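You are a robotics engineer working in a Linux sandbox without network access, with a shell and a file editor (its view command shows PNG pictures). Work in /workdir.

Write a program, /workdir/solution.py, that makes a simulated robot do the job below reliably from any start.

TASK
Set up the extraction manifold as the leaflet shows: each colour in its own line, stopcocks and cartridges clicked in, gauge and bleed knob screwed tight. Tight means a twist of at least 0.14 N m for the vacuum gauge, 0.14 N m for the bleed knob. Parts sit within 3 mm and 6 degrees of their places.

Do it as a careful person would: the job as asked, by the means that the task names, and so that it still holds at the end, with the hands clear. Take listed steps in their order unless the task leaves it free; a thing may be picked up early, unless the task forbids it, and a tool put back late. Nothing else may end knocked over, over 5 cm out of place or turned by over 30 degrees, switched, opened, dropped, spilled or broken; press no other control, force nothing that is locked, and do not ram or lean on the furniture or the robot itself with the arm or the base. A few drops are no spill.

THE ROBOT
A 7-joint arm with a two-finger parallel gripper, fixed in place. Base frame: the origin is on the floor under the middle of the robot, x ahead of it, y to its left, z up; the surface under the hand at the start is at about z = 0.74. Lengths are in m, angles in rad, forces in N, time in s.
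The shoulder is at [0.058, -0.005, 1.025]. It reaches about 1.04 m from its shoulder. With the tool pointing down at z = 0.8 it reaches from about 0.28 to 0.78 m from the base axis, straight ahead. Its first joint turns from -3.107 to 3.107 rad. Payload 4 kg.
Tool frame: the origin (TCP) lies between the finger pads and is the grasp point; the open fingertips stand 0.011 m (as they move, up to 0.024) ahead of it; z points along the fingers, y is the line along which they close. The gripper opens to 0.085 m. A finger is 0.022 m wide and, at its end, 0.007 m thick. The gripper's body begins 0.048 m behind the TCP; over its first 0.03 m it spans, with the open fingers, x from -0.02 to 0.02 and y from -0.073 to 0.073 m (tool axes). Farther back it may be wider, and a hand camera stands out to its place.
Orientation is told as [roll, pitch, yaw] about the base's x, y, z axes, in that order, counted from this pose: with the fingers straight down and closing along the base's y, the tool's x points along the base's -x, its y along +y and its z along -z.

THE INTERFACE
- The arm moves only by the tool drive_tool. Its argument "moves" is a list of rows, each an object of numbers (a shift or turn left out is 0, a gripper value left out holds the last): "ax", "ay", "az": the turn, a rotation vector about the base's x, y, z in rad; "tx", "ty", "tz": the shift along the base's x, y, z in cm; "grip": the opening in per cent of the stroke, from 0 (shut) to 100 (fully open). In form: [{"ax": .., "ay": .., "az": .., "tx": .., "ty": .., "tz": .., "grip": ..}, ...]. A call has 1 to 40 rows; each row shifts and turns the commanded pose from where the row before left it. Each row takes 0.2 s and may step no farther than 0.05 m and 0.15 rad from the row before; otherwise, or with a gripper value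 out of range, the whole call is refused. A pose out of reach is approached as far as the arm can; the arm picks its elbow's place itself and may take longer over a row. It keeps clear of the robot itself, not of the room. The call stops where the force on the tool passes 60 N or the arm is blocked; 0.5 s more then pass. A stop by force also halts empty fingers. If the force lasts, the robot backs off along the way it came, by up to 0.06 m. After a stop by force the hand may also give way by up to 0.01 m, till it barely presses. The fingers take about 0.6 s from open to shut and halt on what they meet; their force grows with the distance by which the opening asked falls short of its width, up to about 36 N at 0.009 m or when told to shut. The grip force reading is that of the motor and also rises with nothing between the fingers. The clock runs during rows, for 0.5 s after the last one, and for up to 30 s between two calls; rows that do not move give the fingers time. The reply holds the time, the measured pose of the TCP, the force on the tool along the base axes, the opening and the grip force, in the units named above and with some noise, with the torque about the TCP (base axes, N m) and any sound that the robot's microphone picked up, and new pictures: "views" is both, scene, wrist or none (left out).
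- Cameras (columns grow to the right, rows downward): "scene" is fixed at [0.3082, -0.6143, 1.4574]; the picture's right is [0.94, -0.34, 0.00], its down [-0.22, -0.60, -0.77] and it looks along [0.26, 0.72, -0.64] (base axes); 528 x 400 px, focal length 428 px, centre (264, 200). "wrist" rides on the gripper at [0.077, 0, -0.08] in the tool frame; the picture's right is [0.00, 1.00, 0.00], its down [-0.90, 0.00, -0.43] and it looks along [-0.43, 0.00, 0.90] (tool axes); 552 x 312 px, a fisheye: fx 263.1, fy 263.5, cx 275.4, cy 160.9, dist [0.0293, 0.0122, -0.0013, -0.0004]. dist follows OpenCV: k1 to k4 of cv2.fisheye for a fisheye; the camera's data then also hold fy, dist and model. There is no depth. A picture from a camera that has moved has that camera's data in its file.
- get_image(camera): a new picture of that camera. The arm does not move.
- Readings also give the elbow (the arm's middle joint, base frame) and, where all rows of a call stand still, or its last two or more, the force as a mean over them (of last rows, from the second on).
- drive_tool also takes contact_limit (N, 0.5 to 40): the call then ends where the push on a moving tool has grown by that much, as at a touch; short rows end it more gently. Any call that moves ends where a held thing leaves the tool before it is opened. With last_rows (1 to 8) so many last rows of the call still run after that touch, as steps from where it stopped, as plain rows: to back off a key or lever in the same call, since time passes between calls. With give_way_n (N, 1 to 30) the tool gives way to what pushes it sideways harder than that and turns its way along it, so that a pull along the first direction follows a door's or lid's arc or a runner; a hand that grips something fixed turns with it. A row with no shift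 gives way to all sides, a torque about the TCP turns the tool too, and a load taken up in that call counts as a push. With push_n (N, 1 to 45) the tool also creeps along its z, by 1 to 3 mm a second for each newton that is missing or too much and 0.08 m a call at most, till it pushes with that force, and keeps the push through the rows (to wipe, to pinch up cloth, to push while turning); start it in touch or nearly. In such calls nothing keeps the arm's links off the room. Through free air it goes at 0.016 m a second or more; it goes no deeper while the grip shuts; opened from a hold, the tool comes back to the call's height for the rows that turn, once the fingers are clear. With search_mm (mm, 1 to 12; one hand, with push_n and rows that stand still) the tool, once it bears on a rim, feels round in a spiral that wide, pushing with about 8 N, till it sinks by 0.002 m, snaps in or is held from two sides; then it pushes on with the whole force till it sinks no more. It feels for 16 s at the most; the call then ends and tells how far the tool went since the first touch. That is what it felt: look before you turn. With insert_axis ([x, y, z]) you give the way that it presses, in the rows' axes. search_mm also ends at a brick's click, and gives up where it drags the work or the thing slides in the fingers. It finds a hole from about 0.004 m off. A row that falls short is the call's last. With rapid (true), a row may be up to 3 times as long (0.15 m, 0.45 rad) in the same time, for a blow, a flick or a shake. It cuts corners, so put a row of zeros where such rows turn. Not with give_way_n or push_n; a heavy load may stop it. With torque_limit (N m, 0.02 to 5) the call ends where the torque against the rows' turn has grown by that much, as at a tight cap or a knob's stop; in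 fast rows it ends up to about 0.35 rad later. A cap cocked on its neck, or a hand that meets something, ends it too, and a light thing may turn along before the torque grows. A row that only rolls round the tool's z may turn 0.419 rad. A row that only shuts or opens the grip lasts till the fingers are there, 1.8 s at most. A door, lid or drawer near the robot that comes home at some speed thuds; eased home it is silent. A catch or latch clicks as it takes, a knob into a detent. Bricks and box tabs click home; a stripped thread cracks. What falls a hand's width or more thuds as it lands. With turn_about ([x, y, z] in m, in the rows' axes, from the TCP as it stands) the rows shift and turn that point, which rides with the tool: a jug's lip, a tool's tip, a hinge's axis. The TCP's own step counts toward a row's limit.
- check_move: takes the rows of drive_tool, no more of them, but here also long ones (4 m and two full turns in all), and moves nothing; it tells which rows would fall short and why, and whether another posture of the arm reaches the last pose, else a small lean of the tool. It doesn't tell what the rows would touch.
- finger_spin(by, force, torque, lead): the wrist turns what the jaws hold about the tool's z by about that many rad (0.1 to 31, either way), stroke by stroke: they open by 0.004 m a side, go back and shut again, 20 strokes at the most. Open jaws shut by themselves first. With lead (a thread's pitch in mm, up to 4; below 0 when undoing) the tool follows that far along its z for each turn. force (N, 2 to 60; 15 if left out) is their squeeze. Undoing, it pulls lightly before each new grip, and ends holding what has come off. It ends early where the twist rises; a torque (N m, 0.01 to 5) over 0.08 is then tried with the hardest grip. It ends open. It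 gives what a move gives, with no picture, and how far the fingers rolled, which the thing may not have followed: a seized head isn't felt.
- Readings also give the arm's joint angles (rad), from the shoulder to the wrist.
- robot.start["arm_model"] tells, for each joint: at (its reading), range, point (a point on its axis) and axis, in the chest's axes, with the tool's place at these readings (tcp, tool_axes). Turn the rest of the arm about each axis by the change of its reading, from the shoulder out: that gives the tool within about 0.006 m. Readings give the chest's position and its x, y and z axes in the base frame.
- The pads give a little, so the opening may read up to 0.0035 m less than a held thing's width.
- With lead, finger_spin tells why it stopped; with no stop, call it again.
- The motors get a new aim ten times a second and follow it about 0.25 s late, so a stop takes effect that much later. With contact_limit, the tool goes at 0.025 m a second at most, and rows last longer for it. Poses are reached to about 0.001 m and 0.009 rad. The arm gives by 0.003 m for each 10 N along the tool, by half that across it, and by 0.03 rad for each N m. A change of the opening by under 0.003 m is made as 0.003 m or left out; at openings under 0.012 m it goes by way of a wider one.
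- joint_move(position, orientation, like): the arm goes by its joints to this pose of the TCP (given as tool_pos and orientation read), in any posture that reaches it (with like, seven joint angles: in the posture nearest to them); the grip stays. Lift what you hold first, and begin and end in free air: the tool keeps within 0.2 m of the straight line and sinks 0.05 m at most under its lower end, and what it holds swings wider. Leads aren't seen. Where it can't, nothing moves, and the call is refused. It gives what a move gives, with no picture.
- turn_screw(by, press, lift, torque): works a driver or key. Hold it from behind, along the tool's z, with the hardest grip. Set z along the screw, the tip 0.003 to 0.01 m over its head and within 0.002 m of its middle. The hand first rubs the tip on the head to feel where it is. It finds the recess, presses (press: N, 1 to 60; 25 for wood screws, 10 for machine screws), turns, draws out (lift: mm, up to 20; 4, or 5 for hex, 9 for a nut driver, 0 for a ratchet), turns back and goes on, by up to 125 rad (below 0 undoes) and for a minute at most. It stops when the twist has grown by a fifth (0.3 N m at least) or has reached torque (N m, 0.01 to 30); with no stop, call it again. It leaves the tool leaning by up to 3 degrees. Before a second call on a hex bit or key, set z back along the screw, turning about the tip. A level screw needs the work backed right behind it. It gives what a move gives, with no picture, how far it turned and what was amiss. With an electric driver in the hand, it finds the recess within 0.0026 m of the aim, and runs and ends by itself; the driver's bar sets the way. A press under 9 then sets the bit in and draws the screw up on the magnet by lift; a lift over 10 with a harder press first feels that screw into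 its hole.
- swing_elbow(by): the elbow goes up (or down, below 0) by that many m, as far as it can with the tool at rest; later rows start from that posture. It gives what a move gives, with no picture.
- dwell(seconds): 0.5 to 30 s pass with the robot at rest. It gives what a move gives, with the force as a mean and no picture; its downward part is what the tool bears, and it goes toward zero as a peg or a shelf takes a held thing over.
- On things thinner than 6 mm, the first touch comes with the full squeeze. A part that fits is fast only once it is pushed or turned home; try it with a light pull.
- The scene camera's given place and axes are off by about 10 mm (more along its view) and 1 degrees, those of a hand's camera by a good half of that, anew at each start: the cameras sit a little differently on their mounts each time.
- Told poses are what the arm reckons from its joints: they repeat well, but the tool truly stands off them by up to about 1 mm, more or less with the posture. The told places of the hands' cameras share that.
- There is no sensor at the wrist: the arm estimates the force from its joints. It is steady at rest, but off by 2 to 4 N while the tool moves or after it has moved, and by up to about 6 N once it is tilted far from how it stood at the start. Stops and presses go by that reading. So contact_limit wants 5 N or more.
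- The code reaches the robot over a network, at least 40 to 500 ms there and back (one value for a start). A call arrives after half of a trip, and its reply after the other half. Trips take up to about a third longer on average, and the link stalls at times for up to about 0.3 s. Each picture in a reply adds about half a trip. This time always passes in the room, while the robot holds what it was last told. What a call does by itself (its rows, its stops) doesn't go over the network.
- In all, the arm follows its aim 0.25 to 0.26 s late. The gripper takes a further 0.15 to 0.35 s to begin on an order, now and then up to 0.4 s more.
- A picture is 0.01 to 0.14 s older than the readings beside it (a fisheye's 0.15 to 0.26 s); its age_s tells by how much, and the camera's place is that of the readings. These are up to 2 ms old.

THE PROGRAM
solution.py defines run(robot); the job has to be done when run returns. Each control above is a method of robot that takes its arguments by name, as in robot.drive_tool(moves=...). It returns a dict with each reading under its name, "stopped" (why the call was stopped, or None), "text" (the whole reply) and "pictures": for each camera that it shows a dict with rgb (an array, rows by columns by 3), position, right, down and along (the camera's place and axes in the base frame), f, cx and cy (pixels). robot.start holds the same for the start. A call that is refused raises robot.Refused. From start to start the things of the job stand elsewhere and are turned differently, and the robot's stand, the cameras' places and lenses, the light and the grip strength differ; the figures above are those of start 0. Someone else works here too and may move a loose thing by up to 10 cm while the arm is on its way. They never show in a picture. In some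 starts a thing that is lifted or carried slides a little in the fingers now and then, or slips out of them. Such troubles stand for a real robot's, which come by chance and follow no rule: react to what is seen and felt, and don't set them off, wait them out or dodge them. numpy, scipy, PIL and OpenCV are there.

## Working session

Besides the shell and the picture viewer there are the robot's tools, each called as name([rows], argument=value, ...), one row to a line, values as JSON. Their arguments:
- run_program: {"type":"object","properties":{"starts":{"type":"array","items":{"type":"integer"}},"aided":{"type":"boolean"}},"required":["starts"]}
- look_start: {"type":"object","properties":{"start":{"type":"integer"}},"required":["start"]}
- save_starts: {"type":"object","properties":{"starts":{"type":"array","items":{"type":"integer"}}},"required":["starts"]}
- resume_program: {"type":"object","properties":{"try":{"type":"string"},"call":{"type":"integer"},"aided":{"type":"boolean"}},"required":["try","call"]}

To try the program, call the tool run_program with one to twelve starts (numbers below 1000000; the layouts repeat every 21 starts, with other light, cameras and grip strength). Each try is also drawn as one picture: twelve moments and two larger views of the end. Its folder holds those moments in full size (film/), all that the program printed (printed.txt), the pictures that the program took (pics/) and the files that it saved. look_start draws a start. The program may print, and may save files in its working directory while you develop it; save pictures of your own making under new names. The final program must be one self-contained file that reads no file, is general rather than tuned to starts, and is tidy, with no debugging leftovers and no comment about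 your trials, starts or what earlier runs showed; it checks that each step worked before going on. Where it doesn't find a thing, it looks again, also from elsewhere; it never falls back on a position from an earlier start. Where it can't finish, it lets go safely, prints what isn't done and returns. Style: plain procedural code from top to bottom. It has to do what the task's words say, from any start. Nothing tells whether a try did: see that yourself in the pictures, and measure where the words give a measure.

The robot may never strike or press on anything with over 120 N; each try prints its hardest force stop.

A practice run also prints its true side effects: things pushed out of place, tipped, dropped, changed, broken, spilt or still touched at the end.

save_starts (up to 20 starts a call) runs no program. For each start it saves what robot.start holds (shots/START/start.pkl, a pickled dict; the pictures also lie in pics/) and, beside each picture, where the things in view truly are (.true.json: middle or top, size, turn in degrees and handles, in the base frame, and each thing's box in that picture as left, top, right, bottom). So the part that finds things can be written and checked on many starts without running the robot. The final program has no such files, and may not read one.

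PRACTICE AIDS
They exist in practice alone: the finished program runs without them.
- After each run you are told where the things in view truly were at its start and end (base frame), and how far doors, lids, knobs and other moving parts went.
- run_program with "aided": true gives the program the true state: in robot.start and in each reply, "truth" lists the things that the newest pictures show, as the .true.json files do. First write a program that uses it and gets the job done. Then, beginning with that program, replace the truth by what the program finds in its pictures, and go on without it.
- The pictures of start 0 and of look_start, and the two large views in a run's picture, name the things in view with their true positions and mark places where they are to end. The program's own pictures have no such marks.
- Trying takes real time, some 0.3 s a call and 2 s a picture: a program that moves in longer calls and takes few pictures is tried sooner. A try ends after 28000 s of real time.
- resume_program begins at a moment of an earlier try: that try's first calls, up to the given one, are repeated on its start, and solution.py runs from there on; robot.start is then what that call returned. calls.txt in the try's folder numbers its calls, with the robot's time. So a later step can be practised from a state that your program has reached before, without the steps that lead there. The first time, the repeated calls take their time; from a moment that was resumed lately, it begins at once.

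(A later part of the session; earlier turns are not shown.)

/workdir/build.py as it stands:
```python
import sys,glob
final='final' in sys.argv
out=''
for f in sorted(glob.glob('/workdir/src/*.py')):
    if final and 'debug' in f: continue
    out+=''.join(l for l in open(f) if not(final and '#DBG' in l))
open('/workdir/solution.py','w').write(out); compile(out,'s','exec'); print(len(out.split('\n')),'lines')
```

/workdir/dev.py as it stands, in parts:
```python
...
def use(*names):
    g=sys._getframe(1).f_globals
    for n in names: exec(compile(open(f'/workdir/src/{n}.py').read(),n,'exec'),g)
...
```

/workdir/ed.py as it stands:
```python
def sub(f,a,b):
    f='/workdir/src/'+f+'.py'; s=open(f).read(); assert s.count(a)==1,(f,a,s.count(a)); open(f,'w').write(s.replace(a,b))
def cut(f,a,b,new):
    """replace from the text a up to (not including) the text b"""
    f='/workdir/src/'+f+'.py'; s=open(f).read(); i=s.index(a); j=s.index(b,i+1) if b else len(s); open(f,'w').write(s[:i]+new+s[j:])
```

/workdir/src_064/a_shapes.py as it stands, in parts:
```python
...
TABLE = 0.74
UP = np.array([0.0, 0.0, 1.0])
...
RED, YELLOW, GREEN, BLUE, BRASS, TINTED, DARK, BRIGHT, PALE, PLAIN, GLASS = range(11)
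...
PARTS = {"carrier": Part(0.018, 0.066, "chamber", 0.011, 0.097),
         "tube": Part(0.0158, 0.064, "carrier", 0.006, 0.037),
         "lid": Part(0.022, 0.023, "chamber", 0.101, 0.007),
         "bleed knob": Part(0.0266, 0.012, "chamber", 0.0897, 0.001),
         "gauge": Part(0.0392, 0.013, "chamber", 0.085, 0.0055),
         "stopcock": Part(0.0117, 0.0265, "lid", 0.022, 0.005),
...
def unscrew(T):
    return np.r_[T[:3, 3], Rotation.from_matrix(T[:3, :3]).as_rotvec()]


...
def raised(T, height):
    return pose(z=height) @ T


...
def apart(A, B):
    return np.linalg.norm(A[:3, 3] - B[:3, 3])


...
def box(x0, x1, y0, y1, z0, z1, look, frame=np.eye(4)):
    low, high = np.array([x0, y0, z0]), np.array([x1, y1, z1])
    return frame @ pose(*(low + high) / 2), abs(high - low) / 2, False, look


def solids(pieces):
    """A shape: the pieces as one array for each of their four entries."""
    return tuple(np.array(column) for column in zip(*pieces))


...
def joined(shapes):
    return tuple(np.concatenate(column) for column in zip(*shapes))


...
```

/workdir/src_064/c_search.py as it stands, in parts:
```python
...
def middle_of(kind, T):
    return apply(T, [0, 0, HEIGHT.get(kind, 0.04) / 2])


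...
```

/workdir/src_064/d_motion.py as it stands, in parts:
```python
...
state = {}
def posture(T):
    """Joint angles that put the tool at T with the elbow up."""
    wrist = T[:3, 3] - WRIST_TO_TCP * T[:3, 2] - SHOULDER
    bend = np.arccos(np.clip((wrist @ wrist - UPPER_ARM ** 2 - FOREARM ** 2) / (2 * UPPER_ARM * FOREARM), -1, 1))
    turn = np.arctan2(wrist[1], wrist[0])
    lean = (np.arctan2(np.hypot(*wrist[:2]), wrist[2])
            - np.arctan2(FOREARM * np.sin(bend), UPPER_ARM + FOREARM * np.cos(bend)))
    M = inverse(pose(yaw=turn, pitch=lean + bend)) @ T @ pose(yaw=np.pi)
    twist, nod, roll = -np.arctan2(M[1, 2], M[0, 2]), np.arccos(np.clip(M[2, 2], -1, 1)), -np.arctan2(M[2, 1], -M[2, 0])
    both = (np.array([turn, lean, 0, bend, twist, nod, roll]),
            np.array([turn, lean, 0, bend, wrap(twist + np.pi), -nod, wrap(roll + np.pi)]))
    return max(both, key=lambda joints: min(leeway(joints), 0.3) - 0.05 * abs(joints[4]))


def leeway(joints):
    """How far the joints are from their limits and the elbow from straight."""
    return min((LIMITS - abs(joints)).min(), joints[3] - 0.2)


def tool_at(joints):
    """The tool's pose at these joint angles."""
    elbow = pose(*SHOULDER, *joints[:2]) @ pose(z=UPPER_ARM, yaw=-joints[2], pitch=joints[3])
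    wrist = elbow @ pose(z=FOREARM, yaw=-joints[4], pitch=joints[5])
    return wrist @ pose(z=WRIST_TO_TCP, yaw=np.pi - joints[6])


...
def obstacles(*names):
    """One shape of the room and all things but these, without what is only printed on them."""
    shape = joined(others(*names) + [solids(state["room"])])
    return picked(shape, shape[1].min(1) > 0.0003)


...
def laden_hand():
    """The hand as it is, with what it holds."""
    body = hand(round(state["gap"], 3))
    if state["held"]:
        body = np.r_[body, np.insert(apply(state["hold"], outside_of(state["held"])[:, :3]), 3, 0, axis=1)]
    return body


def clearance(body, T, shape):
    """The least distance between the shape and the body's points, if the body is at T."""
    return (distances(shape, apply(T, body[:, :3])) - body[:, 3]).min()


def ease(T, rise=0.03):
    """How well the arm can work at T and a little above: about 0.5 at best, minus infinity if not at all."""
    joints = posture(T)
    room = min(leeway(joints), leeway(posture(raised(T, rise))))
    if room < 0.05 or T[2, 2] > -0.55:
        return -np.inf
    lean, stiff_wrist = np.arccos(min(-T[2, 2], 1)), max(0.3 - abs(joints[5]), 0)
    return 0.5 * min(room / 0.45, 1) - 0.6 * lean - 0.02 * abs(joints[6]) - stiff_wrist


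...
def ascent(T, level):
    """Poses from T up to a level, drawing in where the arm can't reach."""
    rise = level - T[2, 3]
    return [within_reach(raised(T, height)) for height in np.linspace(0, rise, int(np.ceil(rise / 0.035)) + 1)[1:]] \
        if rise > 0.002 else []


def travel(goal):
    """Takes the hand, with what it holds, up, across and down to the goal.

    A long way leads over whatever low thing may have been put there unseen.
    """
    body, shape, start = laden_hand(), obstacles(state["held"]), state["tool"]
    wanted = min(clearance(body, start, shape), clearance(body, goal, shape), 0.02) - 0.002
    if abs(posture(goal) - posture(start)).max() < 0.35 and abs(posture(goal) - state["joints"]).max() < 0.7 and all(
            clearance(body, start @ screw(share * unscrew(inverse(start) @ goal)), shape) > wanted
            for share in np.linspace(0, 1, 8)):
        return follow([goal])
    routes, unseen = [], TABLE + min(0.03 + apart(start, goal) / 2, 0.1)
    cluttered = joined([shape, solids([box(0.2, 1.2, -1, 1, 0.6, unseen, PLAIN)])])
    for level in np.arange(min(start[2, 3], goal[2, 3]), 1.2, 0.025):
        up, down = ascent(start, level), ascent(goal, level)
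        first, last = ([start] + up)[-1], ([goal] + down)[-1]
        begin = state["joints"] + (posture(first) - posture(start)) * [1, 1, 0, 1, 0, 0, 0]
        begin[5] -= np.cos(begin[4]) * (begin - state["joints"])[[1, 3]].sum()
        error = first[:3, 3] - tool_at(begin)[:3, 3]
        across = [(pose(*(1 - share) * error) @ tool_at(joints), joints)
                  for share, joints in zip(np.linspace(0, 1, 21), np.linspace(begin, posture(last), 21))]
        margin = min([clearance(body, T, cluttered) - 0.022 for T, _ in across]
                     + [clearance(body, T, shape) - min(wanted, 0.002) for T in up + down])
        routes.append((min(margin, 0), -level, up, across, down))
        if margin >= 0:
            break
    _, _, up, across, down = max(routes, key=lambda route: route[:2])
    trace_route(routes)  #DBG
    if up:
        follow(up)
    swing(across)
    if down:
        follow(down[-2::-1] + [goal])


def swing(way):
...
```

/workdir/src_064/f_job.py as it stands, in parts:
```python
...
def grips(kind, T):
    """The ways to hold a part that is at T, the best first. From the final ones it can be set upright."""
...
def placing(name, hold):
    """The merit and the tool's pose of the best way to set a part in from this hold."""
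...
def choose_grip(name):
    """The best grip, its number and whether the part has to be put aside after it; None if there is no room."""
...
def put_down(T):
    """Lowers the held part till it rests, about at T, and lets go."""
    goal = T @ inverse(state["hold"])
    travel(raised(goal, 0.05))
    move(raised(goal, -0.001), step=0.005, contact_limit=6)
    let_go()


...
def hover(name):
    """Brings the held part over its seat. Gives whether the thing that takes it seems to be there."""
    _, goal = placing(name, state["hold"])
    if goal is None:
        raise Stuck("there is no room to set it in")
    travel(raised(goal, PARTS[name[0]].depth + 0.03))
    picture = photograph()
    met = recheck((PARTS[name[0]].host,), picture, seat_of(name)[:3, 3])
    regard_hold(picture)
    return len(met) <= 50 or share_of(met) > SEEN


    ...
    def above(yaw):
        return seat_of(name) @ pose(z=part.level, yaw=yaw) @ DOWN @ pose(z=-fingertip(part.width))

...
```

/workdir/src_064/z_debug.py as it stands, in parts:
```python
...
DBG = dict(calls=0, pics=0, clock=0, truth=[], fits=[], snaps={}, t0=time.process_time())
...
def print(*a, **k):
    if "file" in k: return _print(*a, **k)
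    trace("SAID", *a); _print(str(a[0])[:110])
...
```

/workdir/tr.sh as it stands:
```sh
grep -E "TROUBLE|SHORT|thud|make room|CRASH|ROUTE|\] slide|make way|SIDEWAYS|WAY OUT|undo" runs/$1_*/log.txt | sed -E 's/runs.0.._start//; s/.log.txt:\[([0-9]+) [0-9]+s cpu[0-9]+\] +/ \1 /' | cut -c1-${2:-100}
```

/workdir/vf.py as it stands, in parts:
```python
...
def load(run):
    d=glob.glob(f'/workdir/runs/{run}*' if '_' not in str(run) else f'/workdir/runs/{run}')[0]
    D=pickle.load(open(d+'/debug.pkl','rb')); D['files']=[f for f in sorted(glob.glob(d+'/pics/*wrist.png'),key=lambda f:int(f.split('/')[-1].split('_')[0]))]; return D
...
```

```bash
cd /workdir && cat t64.py; sed -n 660,672p runs/064_start3014/calls.txt; grep table runs/064_start3014/log.txt; ls runs/064_start3014/film; cat runs/064_start3014/printed.txt
```

```text
# t64.py KIND N : how many fallen parts have no grip
from dev import *
use('c_search','d_motion','e_things','f_job')
def trace(*a): pass
kind,N=sys.argv[1],int(sys.argv[2]); rng=np.random.default_rng(int(sys.argv[3]) if len(sys.argv)>3 else 0); out=[]; t0=time.time()
def cases(kind,N):
  for d in sorted(glob.glob('runs/050_*')):
    D=pickle.load(open(d+'/debug.pkl','rb'))
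    snaps=[pickle.loads(s) for s in D['snaps'].values()]; snaps=[x for x in snaps if x[0][0][0]==kind]
    for i in range(N):
        steps,s=pickle.loads(pickle.dumps(snaps[rng.integers(len(snaps))])); state.update(s); name=steps[0]; state['on'].pop(name,None)
        shape=obstacles(name); standing=picked(shape,shape[0][:,2,3]>TABLE); body=outside_of(name,0.004)
        a,b=state['things'][name][:2,3],seat_of(name)[:2,3]
        rests=[r for r,_ in rests_of(kind,False,TABLE) if lies(r)]
        for _ in range(200):
            p=a+(b-a)*rng.random()**2+rng.normal(0,0.015,2); T=pose(*p,yaw=rng.uniform(0,6.28))@rests[rng.integers(len(rests))]
            if clearance(body,T,standing)>0.002: break
        way=rng.uniform(0,6.28); hit=False
        for k in range(int(rng.exponential(0.07)/0.002)):
            T2=pose(0.002*np.cos(way),0.002*np.sin(way))@T
            if clearance(body,T2,standing)<0.001+0.004*rng.random(): hit=True; break
            T=T2
        if T[0,3]<state['area'][0][0]-0.01: continue
        state['things'][name]=T
        yield d,name,T,hit
if __name__=='__main__':
  for d,name,T,hit in cases(kind,N):
    c=choose_grip(name)
    near,dist=nearest([n for n in state['things'] if n!=name and n[0] not in('carrier','lid') and n not in state['on']],middle_of(kind,T)[None])
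    out.append((hit,c is None,near[0],c and c[2]))
    if c is None: print(d[-4:],name,middle_of(kind,T)[:2].round(3),int(np.degrees(heading_of(T))),near,'%.3f'%dist,'in chamber frame',apply(inverse(state['things']['chamber',]),middle_of(kind,T))[:2].round(3))
  print(kind,len(out),'hit',sum(o[0] for o in out),'no grip',collections.Counter(o[2] for o in out if o[1]),'aside',sum(bool(o[3]) for o in out),time.time()-t0)
660 1883.9 s joint_move
661 1884.9 s drive_tool
662 1885.8 s drive_tool
663 1887.2 s drive_tool
664 1888.1 s drive_tool
665 1889.9 s drive_tool
666 1891.2 s drive_tool
667 1892.7 s drive_tool
668 1894.9 s drive_tool
669 1896.5 s joint_move
670 1897.7 s drive_tool
671 1899.0 s drive_tool
672 1902.9 s joint_move
[34 59s cpu1] table 0.250 0.525
00_0s.png
01_37s.png
02_136s.png
03_218s.png
04_358s.png
05_514s.png
06_797s.png
07_1142s.png
08_1521s.png
09_1777s.png
10_2196s.png
11_2452s.png
Stopped at: stopcock of the blue line: the stopcock of the blue line can't be found. Not done: stopcock of the
```

View /workdir/runs/064_start3014/film.png

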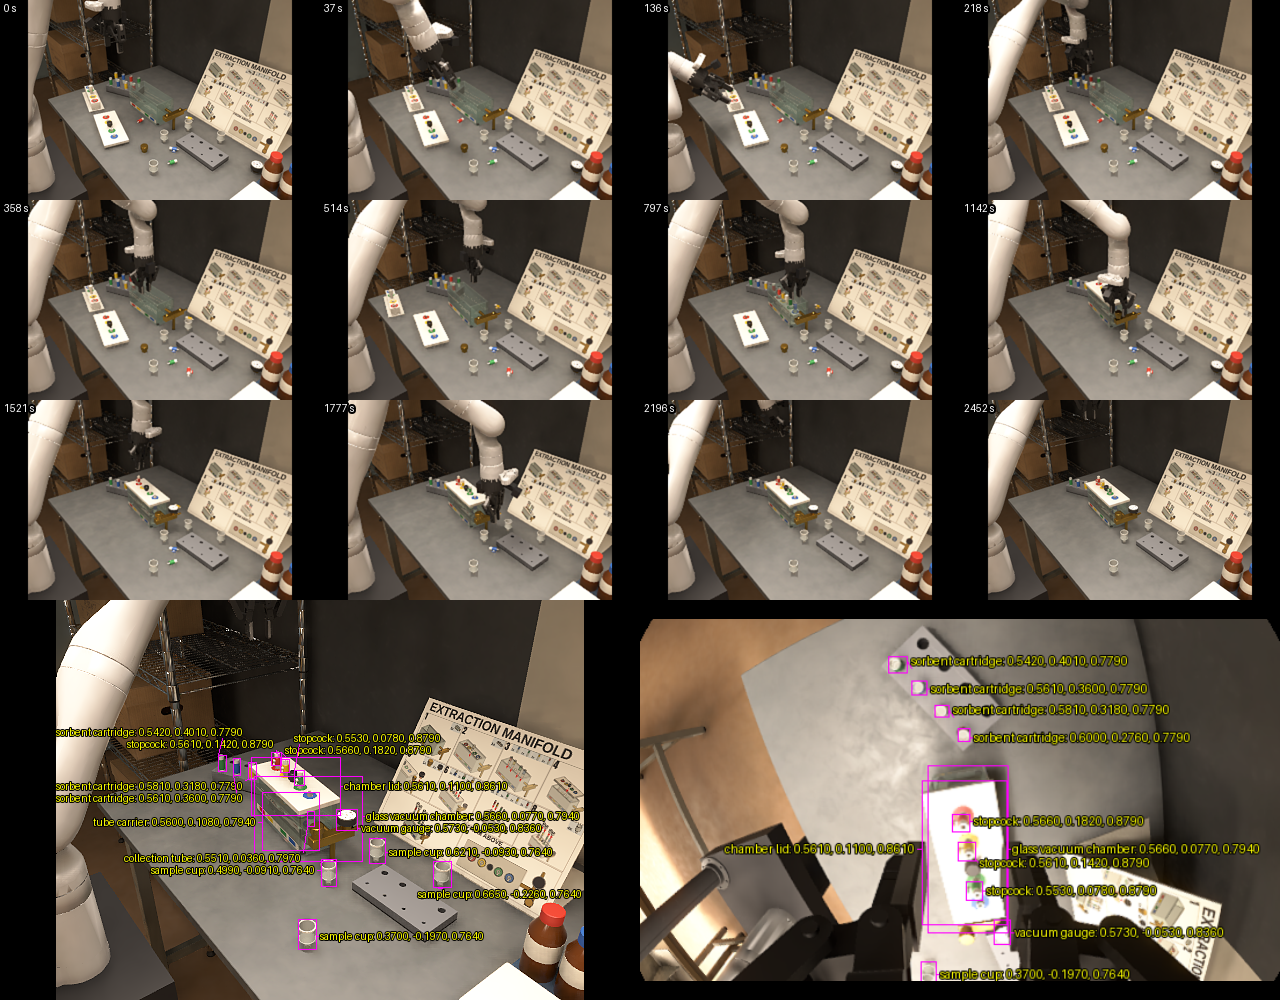

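```bash
cd /workdir && cat dev.py; cat > t67.py <<'EOF'
from dev import *
use('c_search','d_motion','e_things','f_job')
def trace(*a): pass
def trace_route(r): pass
D=pickle.load(open('runs/064_start3014/debug.pkl','rb'))
steps,s=pickle.loads(D['snaps'][618]); state.update(s); name=steps[0]
state['things'][name]=D['fits'][174]['T']
way=list(grips('stopcock',state['things'][name]))[0]
hold=inverse(way.tool)@state['things'][name]
tool=raised(way.tool,0.05)
state.update(tool=tool,joints=posture(tool),gap=0.0112,held=name,hold=hold)
_,goal=placing(name,hold)
def follow(p): print('follow',[T[:3,3].round(3) for T in p][-1]); 
def swing(way):
    for T,q in way[::2]: print((T@hold)[:3,3].round(3),q.round(2))
travel(raised(goal,0.035))
EOF
python3 t67.py
```

```text
import glob,json,sys,time,pickle
def use(*names):
    g=sys._getframe(1).f_globals
    for n in names: exec(compile(open(f'/workdir/src/{n}.py').read(),n,'exec'),g)
use('a_shapes','b_vision')
np.set_printoptions(precision=4,suppress=True,linewidth=170)
NOM=np.eye(4); NOM[:3,3]=CAMERA; NOM[:3,:3]=np.array([[0,1,0],[-0.902,0,-0.432],[-0.432,0,0.902]]).T
import os
@functools.lru_cache(None)
def gain_in(d):
    f=d+'/001_wrist.png'
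    fs=sorted(glob.glob(d+'/*wrist.png'),key=lambda f:int(f.split('/')[-1].split('_')[0]))
    return whitening(cv2.imread(fs[min(1,len(fs)-1)])[...,::-1].astype(np.float32)/255,None)
def gain_of(f): return gain_in(os.path.dirname(f))
def pic(f,gap=OPEN,mount=None):
    raw=json.load(open(f.replace('.png','.json'))); raw['rgb']=cv2.imread(f)[:,:,::-1].copy()
    p=develop(raw,np.eye(4),gap,gain_of(f)); p['tool']=p['told']@inverse(NOM); p['fingers']=placed(fingers(gap),p['tool']); p['rgb']=raw['rgb']
    if mount is not None: p['pose']=p['told']@screw(mount)
    return p
M12=np.load('/workdir/mount12.npy')
def P(run,n,gap=OPEN,mount=M12): return pic(glob.glob(f'/workdir/runs/{run:03d}_*/pics/{n:03d}_wrist.png')[0],gap,mount)
def overlay(p,shapes,size=400,margin=12,blockers=[],text=''):
    ms=[measure(p,s,1.5,blockers) for s in shapes]; pts=np.concatenate([m[0] for m in ms]); good=np.concatenate([m[3]&(abs(m[1])<.9) for m in ms])
    uv=project(p,pts) if len(pts) else np.array([[0,0],[552,312.]])
    c=(uv.min(0)+uv.max(0))/2; h=np.ptp(uv,axis=0).max()/2+margin; k=size/(2*h)
    A=np.array([[k,0,size/2-k*c[0]],[0,k,size/2-k*c[1]]]); im=cv2.warpAffine(p['rgb'][:,:,::-1].copy(),A,(size,size),flags=cv2.INTER_CUBIC)
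    for u,g in zip(uv@A[:,:2].T+A[:,2],good): cv2.circle(im,tuple(u.round().astype(int).tolist()),1,(255,255,0) if g else (255,0,255),-1)
    cv2.putText(im,text,(3,12),0,0.42,(0,0,0),3); cv2.putText(im,text,(3,12),0,0.42,(0,255,255),1)
    return im
def tile(ims,cols,out='/workdir/v/m.png'):
    ims=list(ims)
    while len(ims)%cols: ims.append(np.zeros_like(ims[0]))
    cv2.imwrite(out,np.vstack([np.hstack(ims[i:i+cols]) for i in range(0,len(ims),cols)]))
def lying(x,y,z,hub,roll,mid): return pose(x,y,z,hub,np.pi/2)@pose(z=-mid,yaw=roll)
follow [ 0.45  -0.295  0.991]
[ 0.484 -0.321  0.972] [-0.74  0.14  0.    2.25  0.22 -0.06 -0.01]
[ 0.492 -0.32   0.947] [-0.7   0.2   0.    2.15  0.13  0.11 -0.09]
[ 0.502 -0.308  0.924] [-0.66  0.26  0.    2.04  0.05  0.29 -0.18]
[ 0.514 -0.285  0.905] [-0.62  0.33  0.    1.94 -0.03  0.46 -0.27]
[ 0.526 -0.251  0.89 ] [-0.58  0.39  0.    1.83 -0.12  0.63 -0.36]
[ 0.539 -0.21   0.881] [-0.53  0.45  0.    1.72 -0.2   0.8  -0.45]
[ 0.549 -0.162  0.88 ] [-0.49  0.51  0.    1.62 -0.28  0.97 -0.54]
[ 0.557 -0.11   0.886] [-0.45  0.57  0.    1.51 -0.37  1.14 -0.63]
[ 0.561 -0.058  0.899] [-0.41  0.63  0.    1.41 -0.45  1.31 -0.72]
[ 0.559 -0.007  0.92 ] [-0.37  0.69  0.    1.3  -0.53  1.48 -0.81]
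[0.552 0.039 0.948] [-0.32  0.75  0.    1.19 -0.61  1.65 -0.9 ]
follow [0.557 0.021 0.942]
```

```bash
cd /workdir && cat > t68.py <<'EOF'
import re,glob,numpy as np
for f in sorted(glob.glob('runs/0[3-6]*/log.txt')):
    L=open(f).read().split('\n')
    for i,l in enumerate(L):
        m=re.search(r"TROUBLE \('(\w+)', (\d)\) it slipped",l)
        if not m: continue
        nm=m.group(1)+m.group(2); res='?'
        g=[x for x in L[max(0,i-8):i] if 'grasp' in x]
        for x in L[i+1:i+80]:
            if ' seek ' in x and nm in x: res=re.sub(r'.*d (\S+) r \S+ at (\S+ \S+ \S+) \S+',r'\1 @ \2',x)[:50]
            if "can't be found" in x: res='LOST'; break
            if '] grip' in x: break
        else: res='LOST?'
        c=lambda x:int(x[1:].split()[0])
        print(f[5:-8].replace('_start',':'),nm,c(l)-c(g[-1]) if g else '-',res)
EOF
python3 t68.py | sed 's/ T:.*//; s/ lying//' | sort -k2,2 | awk '{printf "%s | ", $0; if (NR%2==0) print ""}'
```

```text
036:21 cup1 3 28.6,38.0,14.4 @ 0.511 -0.212 0.754 | 038:13 cup1 2 -9.6,-1.4,14.4 @ 0.550 -0.306 0.754 | 
034:22 cup2 1 4.5,-1.6,4.8 @ 0.435 -0.087 0.744 | 037:33 cup3 1 ? | 
049:2021 cup3 3 LOST | 049:2102 cup3 1 ? | 
064:3019 cup3 3 -16.2,206.5,14.0 @ 0.376 -0.144 0.754 | 030:14 stopcock0 2 ? | 
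034:13 stopcock0 - 18.3,2.2,3.7 @ 0.583 0.248 0.867 | 034:13 stopcock0 3 -161.7,-203.1,-0.0 @ 0.528 -0.323 0.747 | 
034:8 stopcock0 1 -25.8,1.4,-0.5 @ 0.533 -0.342 0.746 | 037:32 stopcock0 - -3.3,12.6,3.6 @ 0.507 0.259 0.867 | 
037:37 stopcock0 - 13.2,-39.8,12.4 @ 0.593 0.131 0.866 | 037:37 stopcock0 - 5.8,11.4,3.9 @ 0.589 0.174 0.867 | 
038:34 stopcock0 3 -157.4,-94.9,-1.4 @ 0.533 -0.214 0.745 | 064:3021 stopcock0 2 35.7,-4.8,-0.9 @ 0.658 -0.512 0.746 | 
064:3021 stopcock0 3 -9.5,47.5,-0.1 @ 0.623 -0.507 0.747 | 030:13 stopcock1 3 -61.9,-22.2,-92.3 @ 0.619 0.051 0.752 | 
034:13 stopcock1 3 -53.7,-44.1,0.2 @ 0.628 0.029 0.747 | 036:13 stopcock1 2 -68.8,3.0,2.9 @ 0.613 0.076 0.750 | 
037:33 stopcock1 3 -21.5,-54.1,0.2 @ 0.659 -0.133 0.747 | 049:2102 stopcock1 3 152.9,102.7,18.2 @ 0.646 -0.128 0.765 | 
050:2102 stopcock1 3 6.8,62.3,-0.6 @ 0.501 -0.169 0.746 | 052:3004 stopcock1 3 41.6,-64.2,18.1 @ 0.564 -0.148 0.765 | 
036:28 stopcock2 3 96.9,-102.2,0.2 @ 0.483 -0.035 0.747 | 038:13 stopcock2 1 -120.0,9.8,1.5 @ 0.332 -0.215 0.748 | 
049:2021 stopcock2 1 -31.0,-5.9,0.7 @ 0.362 -0.070 0.748 | 050:2021 stopcock2 1 0.2,-14.3,1.5 @ 0.393 -0.079 0.749 | 
050:2021 stopcock2 5 91.8,-113.6,-1.5 @ 0.483 -0.195 0.747 | 036:21 stopcock3 3 134.1,-79.6,-0.4 @ 0.617 -0.262 0.747 | 
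064:3014 stopcock3 3 -22.6,-152.9,-0.0 @ 0.486 -0.318 0.747 | 064:3014 stopcock3 3 LOST | 
```

```bash
cd /workdir && cat > t69.py <<'EOF'
from dev import *
use('c_search','d_motion','e_things','f_job')
def trace(*a): pass
def trace_route(r): pass
P=[]
def follow(p): pass
def swing(way): P.append(way)
th=np.linspace(-1.5,1.5,31)
def risk(p,front):
    h=max(p[2]-TABLE,0.01); d=max(p[0]-front,0.005)
    return np.exp(-d/np.cos(th)/(0.7*h)).mean()/2
def lowest(T,body,shape):
    while clearance(body,raised(T,-0.01),shape)>0.022 and leeway(posture(raised(T,-0.01)))>0.05: T=raised(T,-0.01)
    return T
R=collections.defaultdict(list)
for d in sorted(glob.glob('runs/064_*')):
    D=pickle.load(open(d+'/debug.pkl','rb'))
    for c,s in D['snaps'].items():
        steps,s=pickle.loads(s); state.update(s); name=steps[0]
        if name[0] not in('stopcock','cup','tube','cartridge'): continue
        ch=choose_grip(name)
        if ch is None or ch[2]: continue
        way=ch[0]; hold=inverse(way.tool)@state['things'][name]; tool=ascent(way.tool,way.tool[2,3]+0.05)[-1]
        state['on'].pop(name,None)
        state.update(tool=tool,joints=posture(tool),gap=way.width,held=name,hold=hold)
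        _,goal=placing(name,hold); goal=raised(goal,PARTS[name[0]].depth+0.03); P.clear(); travel(goal)
        if not P: continue
        front=state['area'][0][0]-0.025; pts=np.array([middle_of(name[0],T@hold) for T,_ in P[0]])
        body=laden_hand(); cl=joined([obstacles(name),solids([box(0.2,1.2,-1,1,0.6,TABLE+0.05,PLAIN)])])
        fl=np.array([lowest(T,body,cl)[2,3] for T,_ in P[0]]); fl[0]=max(fl[0],tool[2,3]); fl[-1]=max(fl[-1],goal[2,3])
        kn=[fl[max(i-5,0):i+6].max() for i in range(0,21,5)]; z=np.interp(range(21),range(0,21,5),kn)
        p2=pts+np.outer(z-[T[2,3] for T,_ in P[0]],UP)
        R[name[0]].append([pts[0,2]-TABLE,pts[:,2].mean()-TABLE,pts[:,0].min()-front,np.mean([risk(p,front) for p in pts]),p2[0,2]-TABLE,p2[:,2].mean()-TABLE,np.mean([risk(p,front) for p in p2])])
for k,v in R.items(): print(k,len(v),np.mean(v,0).round(3),np.max(v,0).round(3),np.min(v,0)[2].round(3))
EOF
python3 t69.py
```

```text
tube 48 [0.184 0.186 0.33  0.012 0.141 0.165 0.008] [0.269 0.275 0.394 0.038 0.174 0.174 0.018] 0.211
stopcock 26 [0.21  0.196 0.208 0.032 0.124 0.155 0.018] [0.406 0.516 0.343 0.112 0.255 0.222 0.05 ] -0.035
cartridge 44 [0.239 0.254 0.32  0.032 0.122 0.212 0.022] [0.289 0.297 0.391 0.051 0.172 0.258 0.038] 0.21
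cup 43 [0.25  0.271 0.235 0.054 0.113 0.21  0.03 ] [0.299 0.315 0.389 0.111 0.178 0.253 0.061] 0.068
```

```bash
cd /workdir && cat > e1.py <<'EOF'
from ed import *
sub('d_motion','''def swing(way):
''','''def low_way(goal):
    """Poses straight toward the goal, no higher than they need be, for as long as the arm keeps its posture."""
    body, shape, start = laden_hand(), cluttered(obstacles(state["held"]), 0.07), state["tool"]
    way, before = [start], state["joints"]
    for share, joints in zip(np.linspace(0, 1, 21), np.linspace(before, posture(goal), 21)):
        T = tool_at(joints)
        T[:3, 3] = *start[:2, 3] + share * (goal - start)[:2, 3], way[-1][2, 3]
        while T[2, 3] < 1.15 and clearance(body, T, shape) < 0.022:
            T = raised(T, 0.01)
        for step in ascent(way[-1], T[2, 3]) + [T]:
            joints = posture(step)
            if leeway(joints) < 0.05 or abs(joints - before).max() > 0.45 or step[2, 3] >= 1.15:
                return way[1:]
            way, before = way + [step], joints
    return way[1:]


def carry(goal):
    """Takes the held part to the goal, low for most of the way, so that it can't fall far."""
    way = low_way(goal) if apart(state["tool"], goal) > 0.1 else []
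    trace("   LOW", len(way), way[-1][:3, 3] - goal[:3, 3] if way else "")  #DBG
    if way:
        move(*way)
    travel(goal)


def swing(way):
''')
sub('d_motion','''def travel(goal):
    """Takes the hand, with what it holds, up, across and down to the goal.

    A long way leads over whatever low thing may have been put there unseen.
    """
''','''def cluttered(shape, height):
    """The shape, and whatever thing of this height may have been put on the table unseen."""
    return joined([shape, solids([box(0.2, 1.2, -1, 1, 0.6, TABLE + height, PLAIN)])])


def travel(goal):
    """Takes the hand, with what it holds, up, across and down to the goal."""
''')
sub('d_motion','''    routes, unseen = [], TABLE + min(0.03 + apart(start, goal) / 2, 0.1)
    cluttered = joined([shape, solids([box(0.2, 1.2, -1, 1, 0.6, unseen, PLAIN)])])
''','''    routes, avoided = [], cluttered(shape, min(0.03 + apart(start, goal) / 2, 0.1))
''')
sub('d_motion','''clearance(body, T, cluttered) - 0.022''','''clearance(body, T, avoided) - 0.022''')
sub('f_job','''    travel(raised(goal, 0.05))
''','''    carry(raised(goal, 0.05))
''')
sub('f_job','''    travel(raised(goal, PARTS[name[0]].depth + 0.03))
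''','''    carry(raised(goal, PARTS[name[0]].depth + 0.03))
''')
EOF
python3 e1.py; cat > t69.py <<'EOF'
from dev import *
use('c_search','d_motion','e_things','f_job')
def trace(*a): pass
def trace_route(r): pass
P=[]
def go(T,q=None):
    a=state['tool']; n=int(apart(a,T)/0.01)+1
    for s in np.linspace(0,1,n+1)[1:]:
        P.append((middle_of(name[0],(a+s*(T-a))@state['hold']),apart(a,T)/n+np.linalg.norm(unscrew(T@inverse(a))[3:])*0.1/n))
    state.update(tool=T,joints=posture(T) if q is None else q)
def move(*p):
    for T in p: go(T)
def follow(p): move(*p)
def swing(way):
    global swung; swung=1
    for T,q in way: go(T,q)
th=np.linspace(-1.5,1.5,31)
def risk(p,front):
    h=max(p[2]-TABLE,0.01); d=max(p[0]-front,0.005)
    return np.exp(-d/np.cos(th)/(0.7*h)).mean()/2
R=collections.defaultdict(list)
for d in sorted(glob.glob('runs/064_*')+glob.glob('runs/050_*')):
    D=pickle.load(open(d+'/debug.pkl','rb'))
    for c,s in D['snaps'].items():
        steps,s=pickle.loads(s); state.update(s); name=steps[0]
        if name[0] not in PARTS: continue
        ch=choose_grip(name)
        if ch is None or ch[2]: continue
        way=ch[0]; hold=inverse(way.tool)@state['things'][name]; tool=ascent(way.tool,way.tool[2,3]+0.05)[-1]
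        state['on'].pop(name,None); state.update(held=name,hold=hold,gap=way.width)
        _,goal=placing(name,hold); goal=raised(goal,PARTS[name[0]].depth+0.03); front=state['area'][0][0]-0.025; r=[]
        for f in (travel,carry):
            state.update(tool=tool,joints=posture(tool)); P.clear(); swung=0; t0=time.time(); f(goal)
            r+=[sum(l for _,l in P),sum(l*risk(p,front) for p,l in P)*100,max(p[2] for p,_ in P)-TABLE,swung]
        state.update(tool=tool,joints=posture(tool)); w=low_way(goal)
        R[name[0]].append(r+[time.time()-t0])
        if 'v' in sys.argv and r[7]: print(d[-4:],name,np.round(r,2),len(w),posture(tool).round(1),posture(w[-1]).round(1) if w else '',posture(goal).round(1))
for k,v in R.items(): print(k,len(v),np.mean(v,0).round(2))
EOF
python3 t69.py v | cut -c1-220 | tail -45
```

```text
2021 ('stopcock', 3) [1.88 5.24 0.3  1.   1.88 5.24 0.3  1.  ] 0 [ 0.2  0.9  0.   1.9 -2.4 -1.2  0.3]  [0.5 0.8 0.  1.1 0.6 1.4 1.1]
2039 ('stopcock', 3) [0.63 0.24 0.18 1.   0.62 0.25 0.18 1.  ] 1 [-0.1  0.9  0.   1.7 -1.5 -0.5  0.9] [-0.1  0.8  0.   1.7 -1.6 -0.5  1. ] [-0.2  0.5  0.   2.  -1.4  0.6 -1.1]
2039 ('cartridge', 2) [0.73 2.46 0.3  1.   0.75 3.03 0.35 1.  ] 8 [ 0.6  1.   0.   0.8 -0.1  1.   0.5] [ 0.6  0.9  0.   0.3 -0.1  1.7  0.4] [ 0.2  0.4  0.   1.5 -0.   0.9  0. ]
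2050 ('stopcock', 2) [1.17 3.27 0.21 1.   1.17 3.27 0.21 1.  ] 0 [ 0.4  0.7  0.   2.1 -2.4 -1.   0.3]  [-0.2  0.8  0.   1.2 -0.7  1.6 -0.9]
2086 ('stopcock', 0) [0.82 0.87 0.21 1.   0.86 0.94 0.21 1.  ] 2 [ 0.6  0.8  0.   2.2 -1.4 -0.9  0.1] [ 0.6  0.7  0.   2.2 -1.6 -0.9  0.3] [-0.2  0.8  0.   1.1 -0.6  1.5 -1.1]
2098 ('tube', 1) [0.93 3.97 0.32 1.   0.84 2.87 0.33 1.  ] 7 [ 0.7  0.9  0.   1.   0.   1.3 -1.2] [ 0.7  0.8  0.   0.4 -0.   1.9 -1.2] [0.2 0.7 0.  1.3 0.  1.2 1.3]
2098 ('stopcock', 2) [1.63 6.49 0.33 1.   1.63 6.49 0.33 1.  ] 0 [-0.8  0.7  0.   2.2  1.9 -0.8 -0.3]  [-0.3  0.8  0.   1.2 -0.7  1.5 -1. ]
2102 ('tube', 1) [0.58 0.9  0.22 1.   0.67 1.74 0.33 1.  ] 7 [ 0.6  1.1  0.   0.6 -0.1  1.1  0.2] [ 0.6  0.9  0.   0.3 -0.1  1.7  0.2] [ 0.1  0.7  0.   1.3 -0.3  1.1  1.5]
2102 ('stopcock', 3) [0.79 0.33 0.19 1.   0.88 0.68 0.22 1.  ] 1 [-0.1  0.9  0.   1.7 -1.4 -0.5  0.9] [-0.1  0.8  0.   1.7 -1.5 -0.5  1. ] [-0.3  0.9  0.   1.1 -0.7  1.5 -1. ]
2102 ('cartridge', 2) [0.78 3.04 0.3  1.   0.8  3.77 0.35 1.  ] 8 [ 0.6  1.1  0.   0.6 -0.3  1.3  1.1] [ 0.6  0.9  0.   0.3 -0.3  1.8  0.9] [ 0.2  0.4  0.   1.5 -0.   0.9  0. ]
2110 ('carrier',) [1.02 6.85 0.32 1.   0.88 4.09 0.31 1.  ] 7 [0.9 0.9 0.  1.  0.  1.2 1.8] [ 0.9  0.8  0.   0.4 -0.   1.9  1.8] [ 0.3  0.6  0.   1.3 -0.   1.3 -0.5]
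2110 ('tube', 1) [0.65 1.23 0.25 1.   0.68 1.55 0.33 1.  ] 7 [ 0.7  1.1  0.   0.6 -0.   1.2  0.1] [ 0.7  0.9  0.   0.3 -0.   1.7  0.1] [ 0.2  0.6  0.   1.5 -0.3  0.9  1.3]
2110 ('bleed knob',) [0.35 0.5  0.13 1.   0.35 0.5  0.13 1.  ] 25 [-0.   0.5  0.   2.  -0.   0.6 -2.3] [0.  0.5 0.  1.8 0.  0.9 0. ] [0.  0.5 0.  1.8 0.  0.9 0. ]
2110 ('stopcock', 0) [ 1.44 10.1   0.27  1.    1.44  9.77  0.28  1.  ] 1 [ 1.1  0.7  0.   2.3 -2.2 -0.9  0.2] [ 1.1  0.6  0.   2.3 -2.2 -0.9  0.3] [0.8 0.5 0.  1.9 1.3 0.7 1.1]
2110 ('stopcock', 2) [0.87 0.35 0.19 1.   0.77 0.3  0.18 1.  ] 8 [-0.2  0.8  0.   1.8 -1.3 -0.5  0.7] [-0.3  0.6  0.   2.  -1.1 -0.1  0.3] [-0.2  0.7  0.   1.4 -0.7  1.4 -0.9]
2110 ('cartridge', 2) [0.74 2.27 0.28 1.   0.8  3.5  0.35 1.  ] 8 [ 0.6  1.1  0.   0.6 -0.3  1.3  1. ] [ 0.6  0.9  0.   0.3 -0.3  1.8  0.9] [ 0.2  0.3  0.   1.7 -0.   0.9  0.1]
2116 ('tube', 1) [0.76 1.02 0.2  1.   0.89 2.96 0.33 1.  ] 7 [ 0.6  1.1  0.   0.4  0.   1.6 -2. ] [ 0.6  0.8  0.   0.4  0.   1.9 -2. ] [0.2 0.7 0.  1.4 0.  1.1 1.3]
2116 ('stopcock', 2) [0.77 3.4  0.21 1.   0.77 3.39 0.21 1.  ] 1 [-0.5  1.3  0.   0.7  0.3  1.9 -2.8] [-0.5  1.2  0.   0.7  0.3  2.  -2.8] [-0.3  0.8  0.   1.4 -0.8  1.4 -0.9]
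2116 ('stopcock', 3) [0.95 2.65 0.26 1.   0.68 1.1  0.21 1.  ] 7 [-0.7  0.7  0.   2.4  0.7 -0.7 -0. ] [-0.4  0.4  0.   2.3  0.2 -0.1 -0.2] [-0.4  0.8  0.   1.2 -0.7  1.6 -0.9]
2123 ('stopcock', 3) [0.79 0.32 0.19 1.   0.88 0.67 0.22 1.  ] 1 [-0.1  0.9  0.   1.7 -1.4 -0.5  0.9] [-0.1  0.8  0.   1.7 -1.5 -0.5  1. ] [-0.3  0.9  0.   1.1 -0.7  1.5 -1. ]
2123 ('cartridge', 2) [0.72 2.53 0.3  1.   0.74 3.11 0.35 1.  ] 8 [ 0.6  1.   0.   0.8 -0.1  1.   0.5] [ 0.6  0.9  0.   0.3 -0.1  1.7  0.4] [ 0.2  0.4  0.   1.5  0.   0.9 -0.1]
3014 ('tube', 1) [0.51 1.03 0.23 1.   0.6  2.11 0.33 1.  ] 7 [ 0.7  1.   0.   0.7 -0.   1.4  0.9] [ 0.7  0.8  0.   0.4 -0.   1.9  0.9] [0.3 0.6 0.  1.4 0.  1.1 1.3]
3015 ('tube', 1) [0.65 1.81 0.28 1.   0.65 1.77 0.33 1.  ] 7 [ 0.6  1.   0.   0.7 -0.1  1.3  0.5] [ 0.6  0.9  0.   0.3 -0.1  1.9  0.4] [ 0.2  0.6  0.   1.5 -0.2  1.   1.4]
3015 ('stopcock', 0) [1.28 4.08 0.27 1.   1.07 2.6  0.24 1.  ] 8 [-0.1  0.7  0.   2.2 -1.1 -0.7  0.3] [-0.3  0.4  0.   2.3 -0.  -0.3  0.1] [0.8 0.5 0.  2.  1.2 0.8 1. ]
3015 ('stopcock', 1) [0.93 1.27 0.23 1.   0.92 1.37 0.23 1.  ] 5 [-0.6  0.8  0.   2.   0.1 -0.4 -0.1] [-0.5  0.6  0.   2.  -0.2 -0.1  0.1] [-0.2  0.7  0.   1.5 -0.8  1.3 -1. ]
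3015 ('stopcock', 3) [ 1.43 10.83  0.3   1.    1.43 10.83  0.3   1.  ] 0 [-1.4  0.7  0.   2.2  2.  -0.9 -0.3]  [-0.4  0.4  0.   2.  -1.2  0.8 -1. ]
3016 ('stopcock', 1) [0.7  1.07 0.26 1.   0.56 0.76 0.23 1.  ] 13 [ 0.6  1.3  0.   0.6  0.7  1.6 -2. ] [ 0.4  1.2  0.   0.3  0.2  2.  -1.6] [-0.1  0.7  0.   1.5 -0.8  1.2 -1. ]
3016 ('stopcock', 2) [1.19 3.29 0.21 1.   1.19 3.29 0.21 1.  ] 0 [ 0.5  0.7  0.   2.1 -2.4 -1.   0.3]  [-0.1  0.9  0.   1.2 -0.7  1.6 -0.9]
3018 ('cartridge', 2) [0.71 2.58 0.3  1.   0.75 3.44 0.35 1.  ] 8 [0.7 1.1 0.  0.6 0.  1.5 0.7] [0.7 0.8 0.  0.4 0.  1.9 0.7] [0.1 0.5 0.  1.3 0.  1.3 0. ]
3019 ('tube', 1) [0.77 1.71 0.25 1.   0.8  2.26 0.33 1.  ] 7 [ 0.7  1.   0.   0.7  0.1  1.3 -1. ] [ 0.7  0.9  0.   0.3  0.1  1.9 -0.9] [ 0.1  0.6  0.   1.4 -0.2  1.1  1.5]
3019 ('stopcock', 3) [0.97 2.78 0.26 1.   0.67 0.96 0.2  1.  ] 6 [-0.7  0.7  0.   2.4  0.7 -0.7 -0.1] [-0.4  0.4  0.   2.3  0.2 -0.2 -0.2] [-0.4  0.8  0.   1.3 -0.7  1.5 -0.9]
3020 ('tube', 1) [0.48 0.22 0.18 1.   0.49 0.25 0.18 1.  ] 2 [ 0.3  1.2  0.   0.4 -0.   1.4  0.3] [ 0.3  1.2  0.   0.3 -0.   1.6  0.2] [-0.1  0.6  0.   1.5 -0.2  1.   1.3]
3020 ('cartridge', 2) [0.6  1.25 0.28 1.   0.67 1.96 0.35 1.  ] 8 [ 0.4  1.1  0.   0.7  0.1  1.3 -0.7] [ 0.4  0.9  0.   0.3  0.1  1.9 -0.6] [-0.2  0.4  0.   1.5  0.   1.1 -0.1]
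3022 ('stopcock', 0) [ 2.41 32.66  0.66  1.    2.42 32.71  0.66  1.  ] 1 [ 0.4  0.9  0.   1.8 -2.6 -1.3  0.3] [ 0.4  0.9  0.   1.8 -2.6 -1.3  0.3] [-0.1  0.9  0.   1.1 -0.6  1.5 -1.1]
3025 ('stopcock', 0) [0.97 1.27 0.22 1.   0.77 0.37 0.18 1.  ] 12 [-0.9  0.8  0.   2.1  1.3 -0.6 -0.5] [-0.2  0.5  0.   2.1 -1.3 -0.2  0.4] [-0.2  0.5  0.   2.  -1.4  0.6 -1.1]
3033 ('tube', 1) [0.72 1.28 0.24 1.   0.75 1.62 0.33 1.  ] 7 [ 0.7  1.1  0.   0.7  0.1  1.1 -0.5] [ 0.7  0.9  0.   0.3  0.1  1.7 -0.4] [ 0.1  0.7  0.   1.4 -0.3  1.1  1.6]
3033 ('tube', 3) [0.59 0.35 0.18 1.   0.6  0.4  0.18 1.  ] 2 [ 0.6  1.2  0.   0.4  0.   1.4 -0.1] [ 0.6  1.2  0.   0.3  0.   1.6 -0.1] [ 0.   0.7  0.   1.4 -0.2  1.1  1.7]
carrier 24 [0.62 1.4  0.17 1.   0.61 1.06 0.17 0.04 0.04]
tube 96 [0.54 0.59 0.19 1.   0.52 0.54 0.19 0.11 0.05]
lid 24 [0.44 1.31 0.16 1.   0.44 1.1  0.16 0.   0.07]
bleed knob 23 [0.48 0.68 0.15 0.96 0.47 0.42 0.14 0.04 0.04]
gauge 23 [0.41 0.88 0.15 0.96 0.41 0.57 0.14 0.   0.05]
stopcock 55 [1.   4.14 0.24 1.   0.91 2.9  0.22 0.4  0.07]
cartridge 92 [0.53 1.53 0.27 1.   0.53 1.12 0.26 0.07 0.06]
cup 90 [0.71 3.75 0.29 1.   0.72 1.86 0.28 0.   0.08]
```

```bash
cd /workdir && cat > e1.py <<'EOF'
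from ed import *
sub('d_motion','''        while T[2, 3] < 1.15 and clearance(body, T, shape) < 0.022:
            T = raised(T, 0.01)
        for step in ascent(way[-1], T[2, 3]) + [T]:
            joints = posture(step)
            if leeway(joints) < 0.05 or abs(joints - before).max() > 0.45 or step[2, 3] >= 1.15:
                return way[1:]
            way, before = way + [step], joints
    return way[1:]
''','''        while T[2, 3] < 1.15 and clearance(body, T, shape) < 0.022:
            T = raised(T, 0.01)
        steps = ascent(way[-1], T[2, 3]) + [T]
        postures = np.array([before] + [posture(step) for step in steps])
        if T[2, 3] >= 1.15 or min(map(leeway, postures[1:])) < 0.03 or abs(np.diff(postures, axis=0)).max() > 0.5:
            break
        way, before = way + steps, postures[-1]
    return way[1:]
''')
sub('d_motion','''    return max(both, key=lambda joints: min(leeway(joints), 0.3) - 0.05 * abs(joints[4]))
''','''    return max(both, key=lambda joints: min(leeway(joints), 0.15) - 0.01 * (abs(joints[4]) + (joints[5] < 0)))
''')
sub('d_motion','''    """Joint angles that put the tool at T with the elbow up."""''','''    """Joint angles that put the tool at T with the elbow up, and with the wrist bent down if that suits."""''')
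sub('d_motion','''    joints = posture(T)
    room = min(leeway(joints), leeway(posture(raised(T, rise))))
''','''    joints, above = posture(T), posture(raised(T, rise))
    room, bent_up = min(leeway(joints), leeway(above)), min(joints[5], above[5]) < 0
''')
sub('d_motion','''0.02 * abs(joints[6]) - stiff_wrist''','''0.02 * abs(joints[6]) - stiff_wrist - 3.5 * bent_up''')
sub('d_motion','''    """How well the arm can work at T and a little above: about 0.5 at best, minus infinity if not at all."""
''','''    """How well the arm can work at T and a little above: about 0.5 at best, minus infinity if not at all.

    A wrist that is bent up can only be brought round by a wide swing.
    """
''')
sub('d_motion','''        follow(up)
    swing(across)
''','''        follow(up)
        if abs(state["joints"] - across[0][1]).max() > 0.3:
            trace("   REPLAN", state["joints"], across[0][1])  #DBG
            return travel(goal)
    swing(across)
''')
EOF
python3 e1.py; python3 t69.py v | cut -c1-220 | tail -45
```

```text
2014 ('tube', 1) [0.74 2.87 0.32 1.   0.74 2.87 0.32 1.  ] 0 [0.7 0.9 0.  1.  0.  1.3 0.9]  [0.2 0.7 0.  1.3 0.  1.2 1.3]
2039 ('cartridge', 2) [0.73 2.46 0.3  1.   0.73 2.46 0.3  1.  ] 0 [ 0.6  1.   0.   0.8 -0.1  1.   0.5]  [ 0.2  0.4  0.   1.5 -0.   0.9  0. ]
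2086 ('stopcock', 0) [0.71 1.19 0.21 1.   0.71 1.19 0.21 1.  ] 0 [ 0.6  0.8  0.   2.2 -1.4 -0.9  0.1]  [-0.2  0.8  0.   1.1 -0.6  1.5 -1.1]
2098 ('tube', 1) [0.93 3.97 0.32 1.   0.93 3.97 0.32 1.  ] 0 [ 0.7  0.9  0.   1.   0.   1.3 -1.2]  [0.2 0.7 0.  1.3 0.  1.2 1.3]
2102 ('tube', 1) [0.58 0.9  0.22 1.   0.58 0.9  0.22 1.  ] 0 [ 0.6  1.1  0.   0.6 -0.1  1.1  0.2]  [ 0.1  0.7  0.   1.3 -0.3  1.1  1.5]
2102 ('cartridge', 2) [0.78 3.04 0.3  1.   0.78 3.04 0.3  1.  ] 0 [ 0.6  1.1  0.   0.6 -0.3  1.3  1.1]  [ 0.2  0.4  0.   1.5 -0.   0.9  0. ]
2110 ('carrier',) [1.02 6.85 0.32 1.   1.02 6.85 0.32 1.  ] 0 [0.9 0.9 0.  1.  0.  1.2 1.8]  [ 0.3  0.6  0.   1.3 -0.   1.3 -0.5]
2110 ('tube', 1) [0.65 1.23 0.25 1.   0.65 1.23 0.25 1.  ] 0 [ 0.7  1.1  0.   0.6 -0.   1.2  0.1]  [ 0.2  0.6  0.   1.5 -0.3  0.9  1.3]
2110 ('bleed knob',) [0.35 0.5  0.13 1.   0.35 0.5  0.13 1.  ] 25 [-0.   0.5  0.   2.  -0.   0.6 -2.3] [0.  0.5 0.  1.8 0.  0.9 0. ] [0.  0.5 0.  1.8 0.  0.9 0. ]
2110 ('cartridge', 2) [0.74 2.27 0.28 1.   0.74 2.27 0.28 1.  ] 0 [ 0.6  1.1  0.   0.6 -0.3  1.3  1. ]  [ 0.2  0.3  0.   1.7 -0.   0.9  0.1]
2116 ('tube', 1) [0.76 1.02 0.2  1.   0.76 1.02 0.2  1.  ] 0 [ 0.6  1.1  0.   0.4  0.   1.6 -2. ]  [0.2 0.7 0.  1.4 0.  1.1 1.3]
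2123 ('cartridge', 2) [0.72 2.53 0.3  1.   0.72 2.53 0.3  1.  ] 0 [ 0.6  1.   0.   0.8 -0.1  1.   0.5]  [ 0.2  0.4  0.   1.5  0.   0.9 -0.1]
3014 ('tube', 1) [0.51 1.03 0.23 1.   0.51 1.03 0.23 1.  ] 0 [ 0.7  1.   0.   0.7 -0.   1.4  0.9]  [0.3 0.6 0.  1.4 0.  1.1 1.3]
3015 ('tube', 1) [0.65 1.81 0.28 1.   0.65 1.81 0.28 1.  ] 0 [ 0.6  1.   0.   0.7 -0.1  1.3  0.5]  [ 0.2  0.6  0.   1.5 -0.2  1.   1.4]
3018 ('cartridge', 2) [0.71 2.58 0.3  1.   0.71 2.58 0.3  1.  ] 0 [0.7 1.1 0.  0.6 0.  1.5 0.7]  [0.1 0.5 0.  1.3 0.  1.3 0. ]
3019 ('tube', 1) [0.77 1.71 0.25 1.   0.77 1.71 0.25 1.  ] 0 [ 0.7  1.   0.   0.7  0.1  1.3 -1. ]  [ 0.1  0.6  0.   1.4 -0.2  1.1  1.5]
3020 ('cartridge', 2) [0.6  1.25 0.28 1.   0.6  1.25 0.28 1.  ] 0 [ 0.4  1.1  0.   0.7  0.1  1.3 -0.7]  [-0.2  0.4  0.   1.5  0.   1.1 -0.1]
3033 ('tube', 1) [0.72 1.28 0.24 1.   0.72 1.28 0.24 1.  ] 0 [ 0.7  1.1  0.   0.7  0.1  1.1 -0.5]  [ 0.1  0.7  0.   1.4 -0.3  1.1  1.6]
carrier 24 [0.62 1.4  0.17 1.   0.61 1.18 0.17 0.04 0.05]
tube 96 [0.54 0.59 0.19 1.   0.52 0.51 0.18 0.09 0.06]
lid 24 [0.44 1.31 0.16 1.   0.44 1.1  0.16 0.   0.08]
bleed knob 23 [0.48 0.68 0.15 0.96 0.47 0.42 0.14 0.04 0.04]
gauge 23 [0.41 0.88 0.15 0.96 0.41 0.57 0.14 0.   0.05]
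stopcock 44 [0.84 2.71 0.22 1.   0.74 0.93 0.18 0.02 0.07]
cartridge 92 [0.53 1.53 0.27 1.   0.53 1.07 0.26 0.07 0.07]
cup 90 [0.71 3.74 0.29 1.   0.72 1.86 0.28 0.   0.08]
```

```bash
cd /workdir && python3 build.py && rm -rf src_065 && cp -r src src_065 && echo 'grep -E "REPLAN|REFUSED|STOP " runs/$1_*/log.txt | sed -E "s/runs.0.._start//; s/.log.txt:\[([0-9]+) [0-9]+s cpu[0-9]+\] +/ \1 /" | cut -c1-${2:-130}' > tr2.sh
```

```text
2008 lines
```

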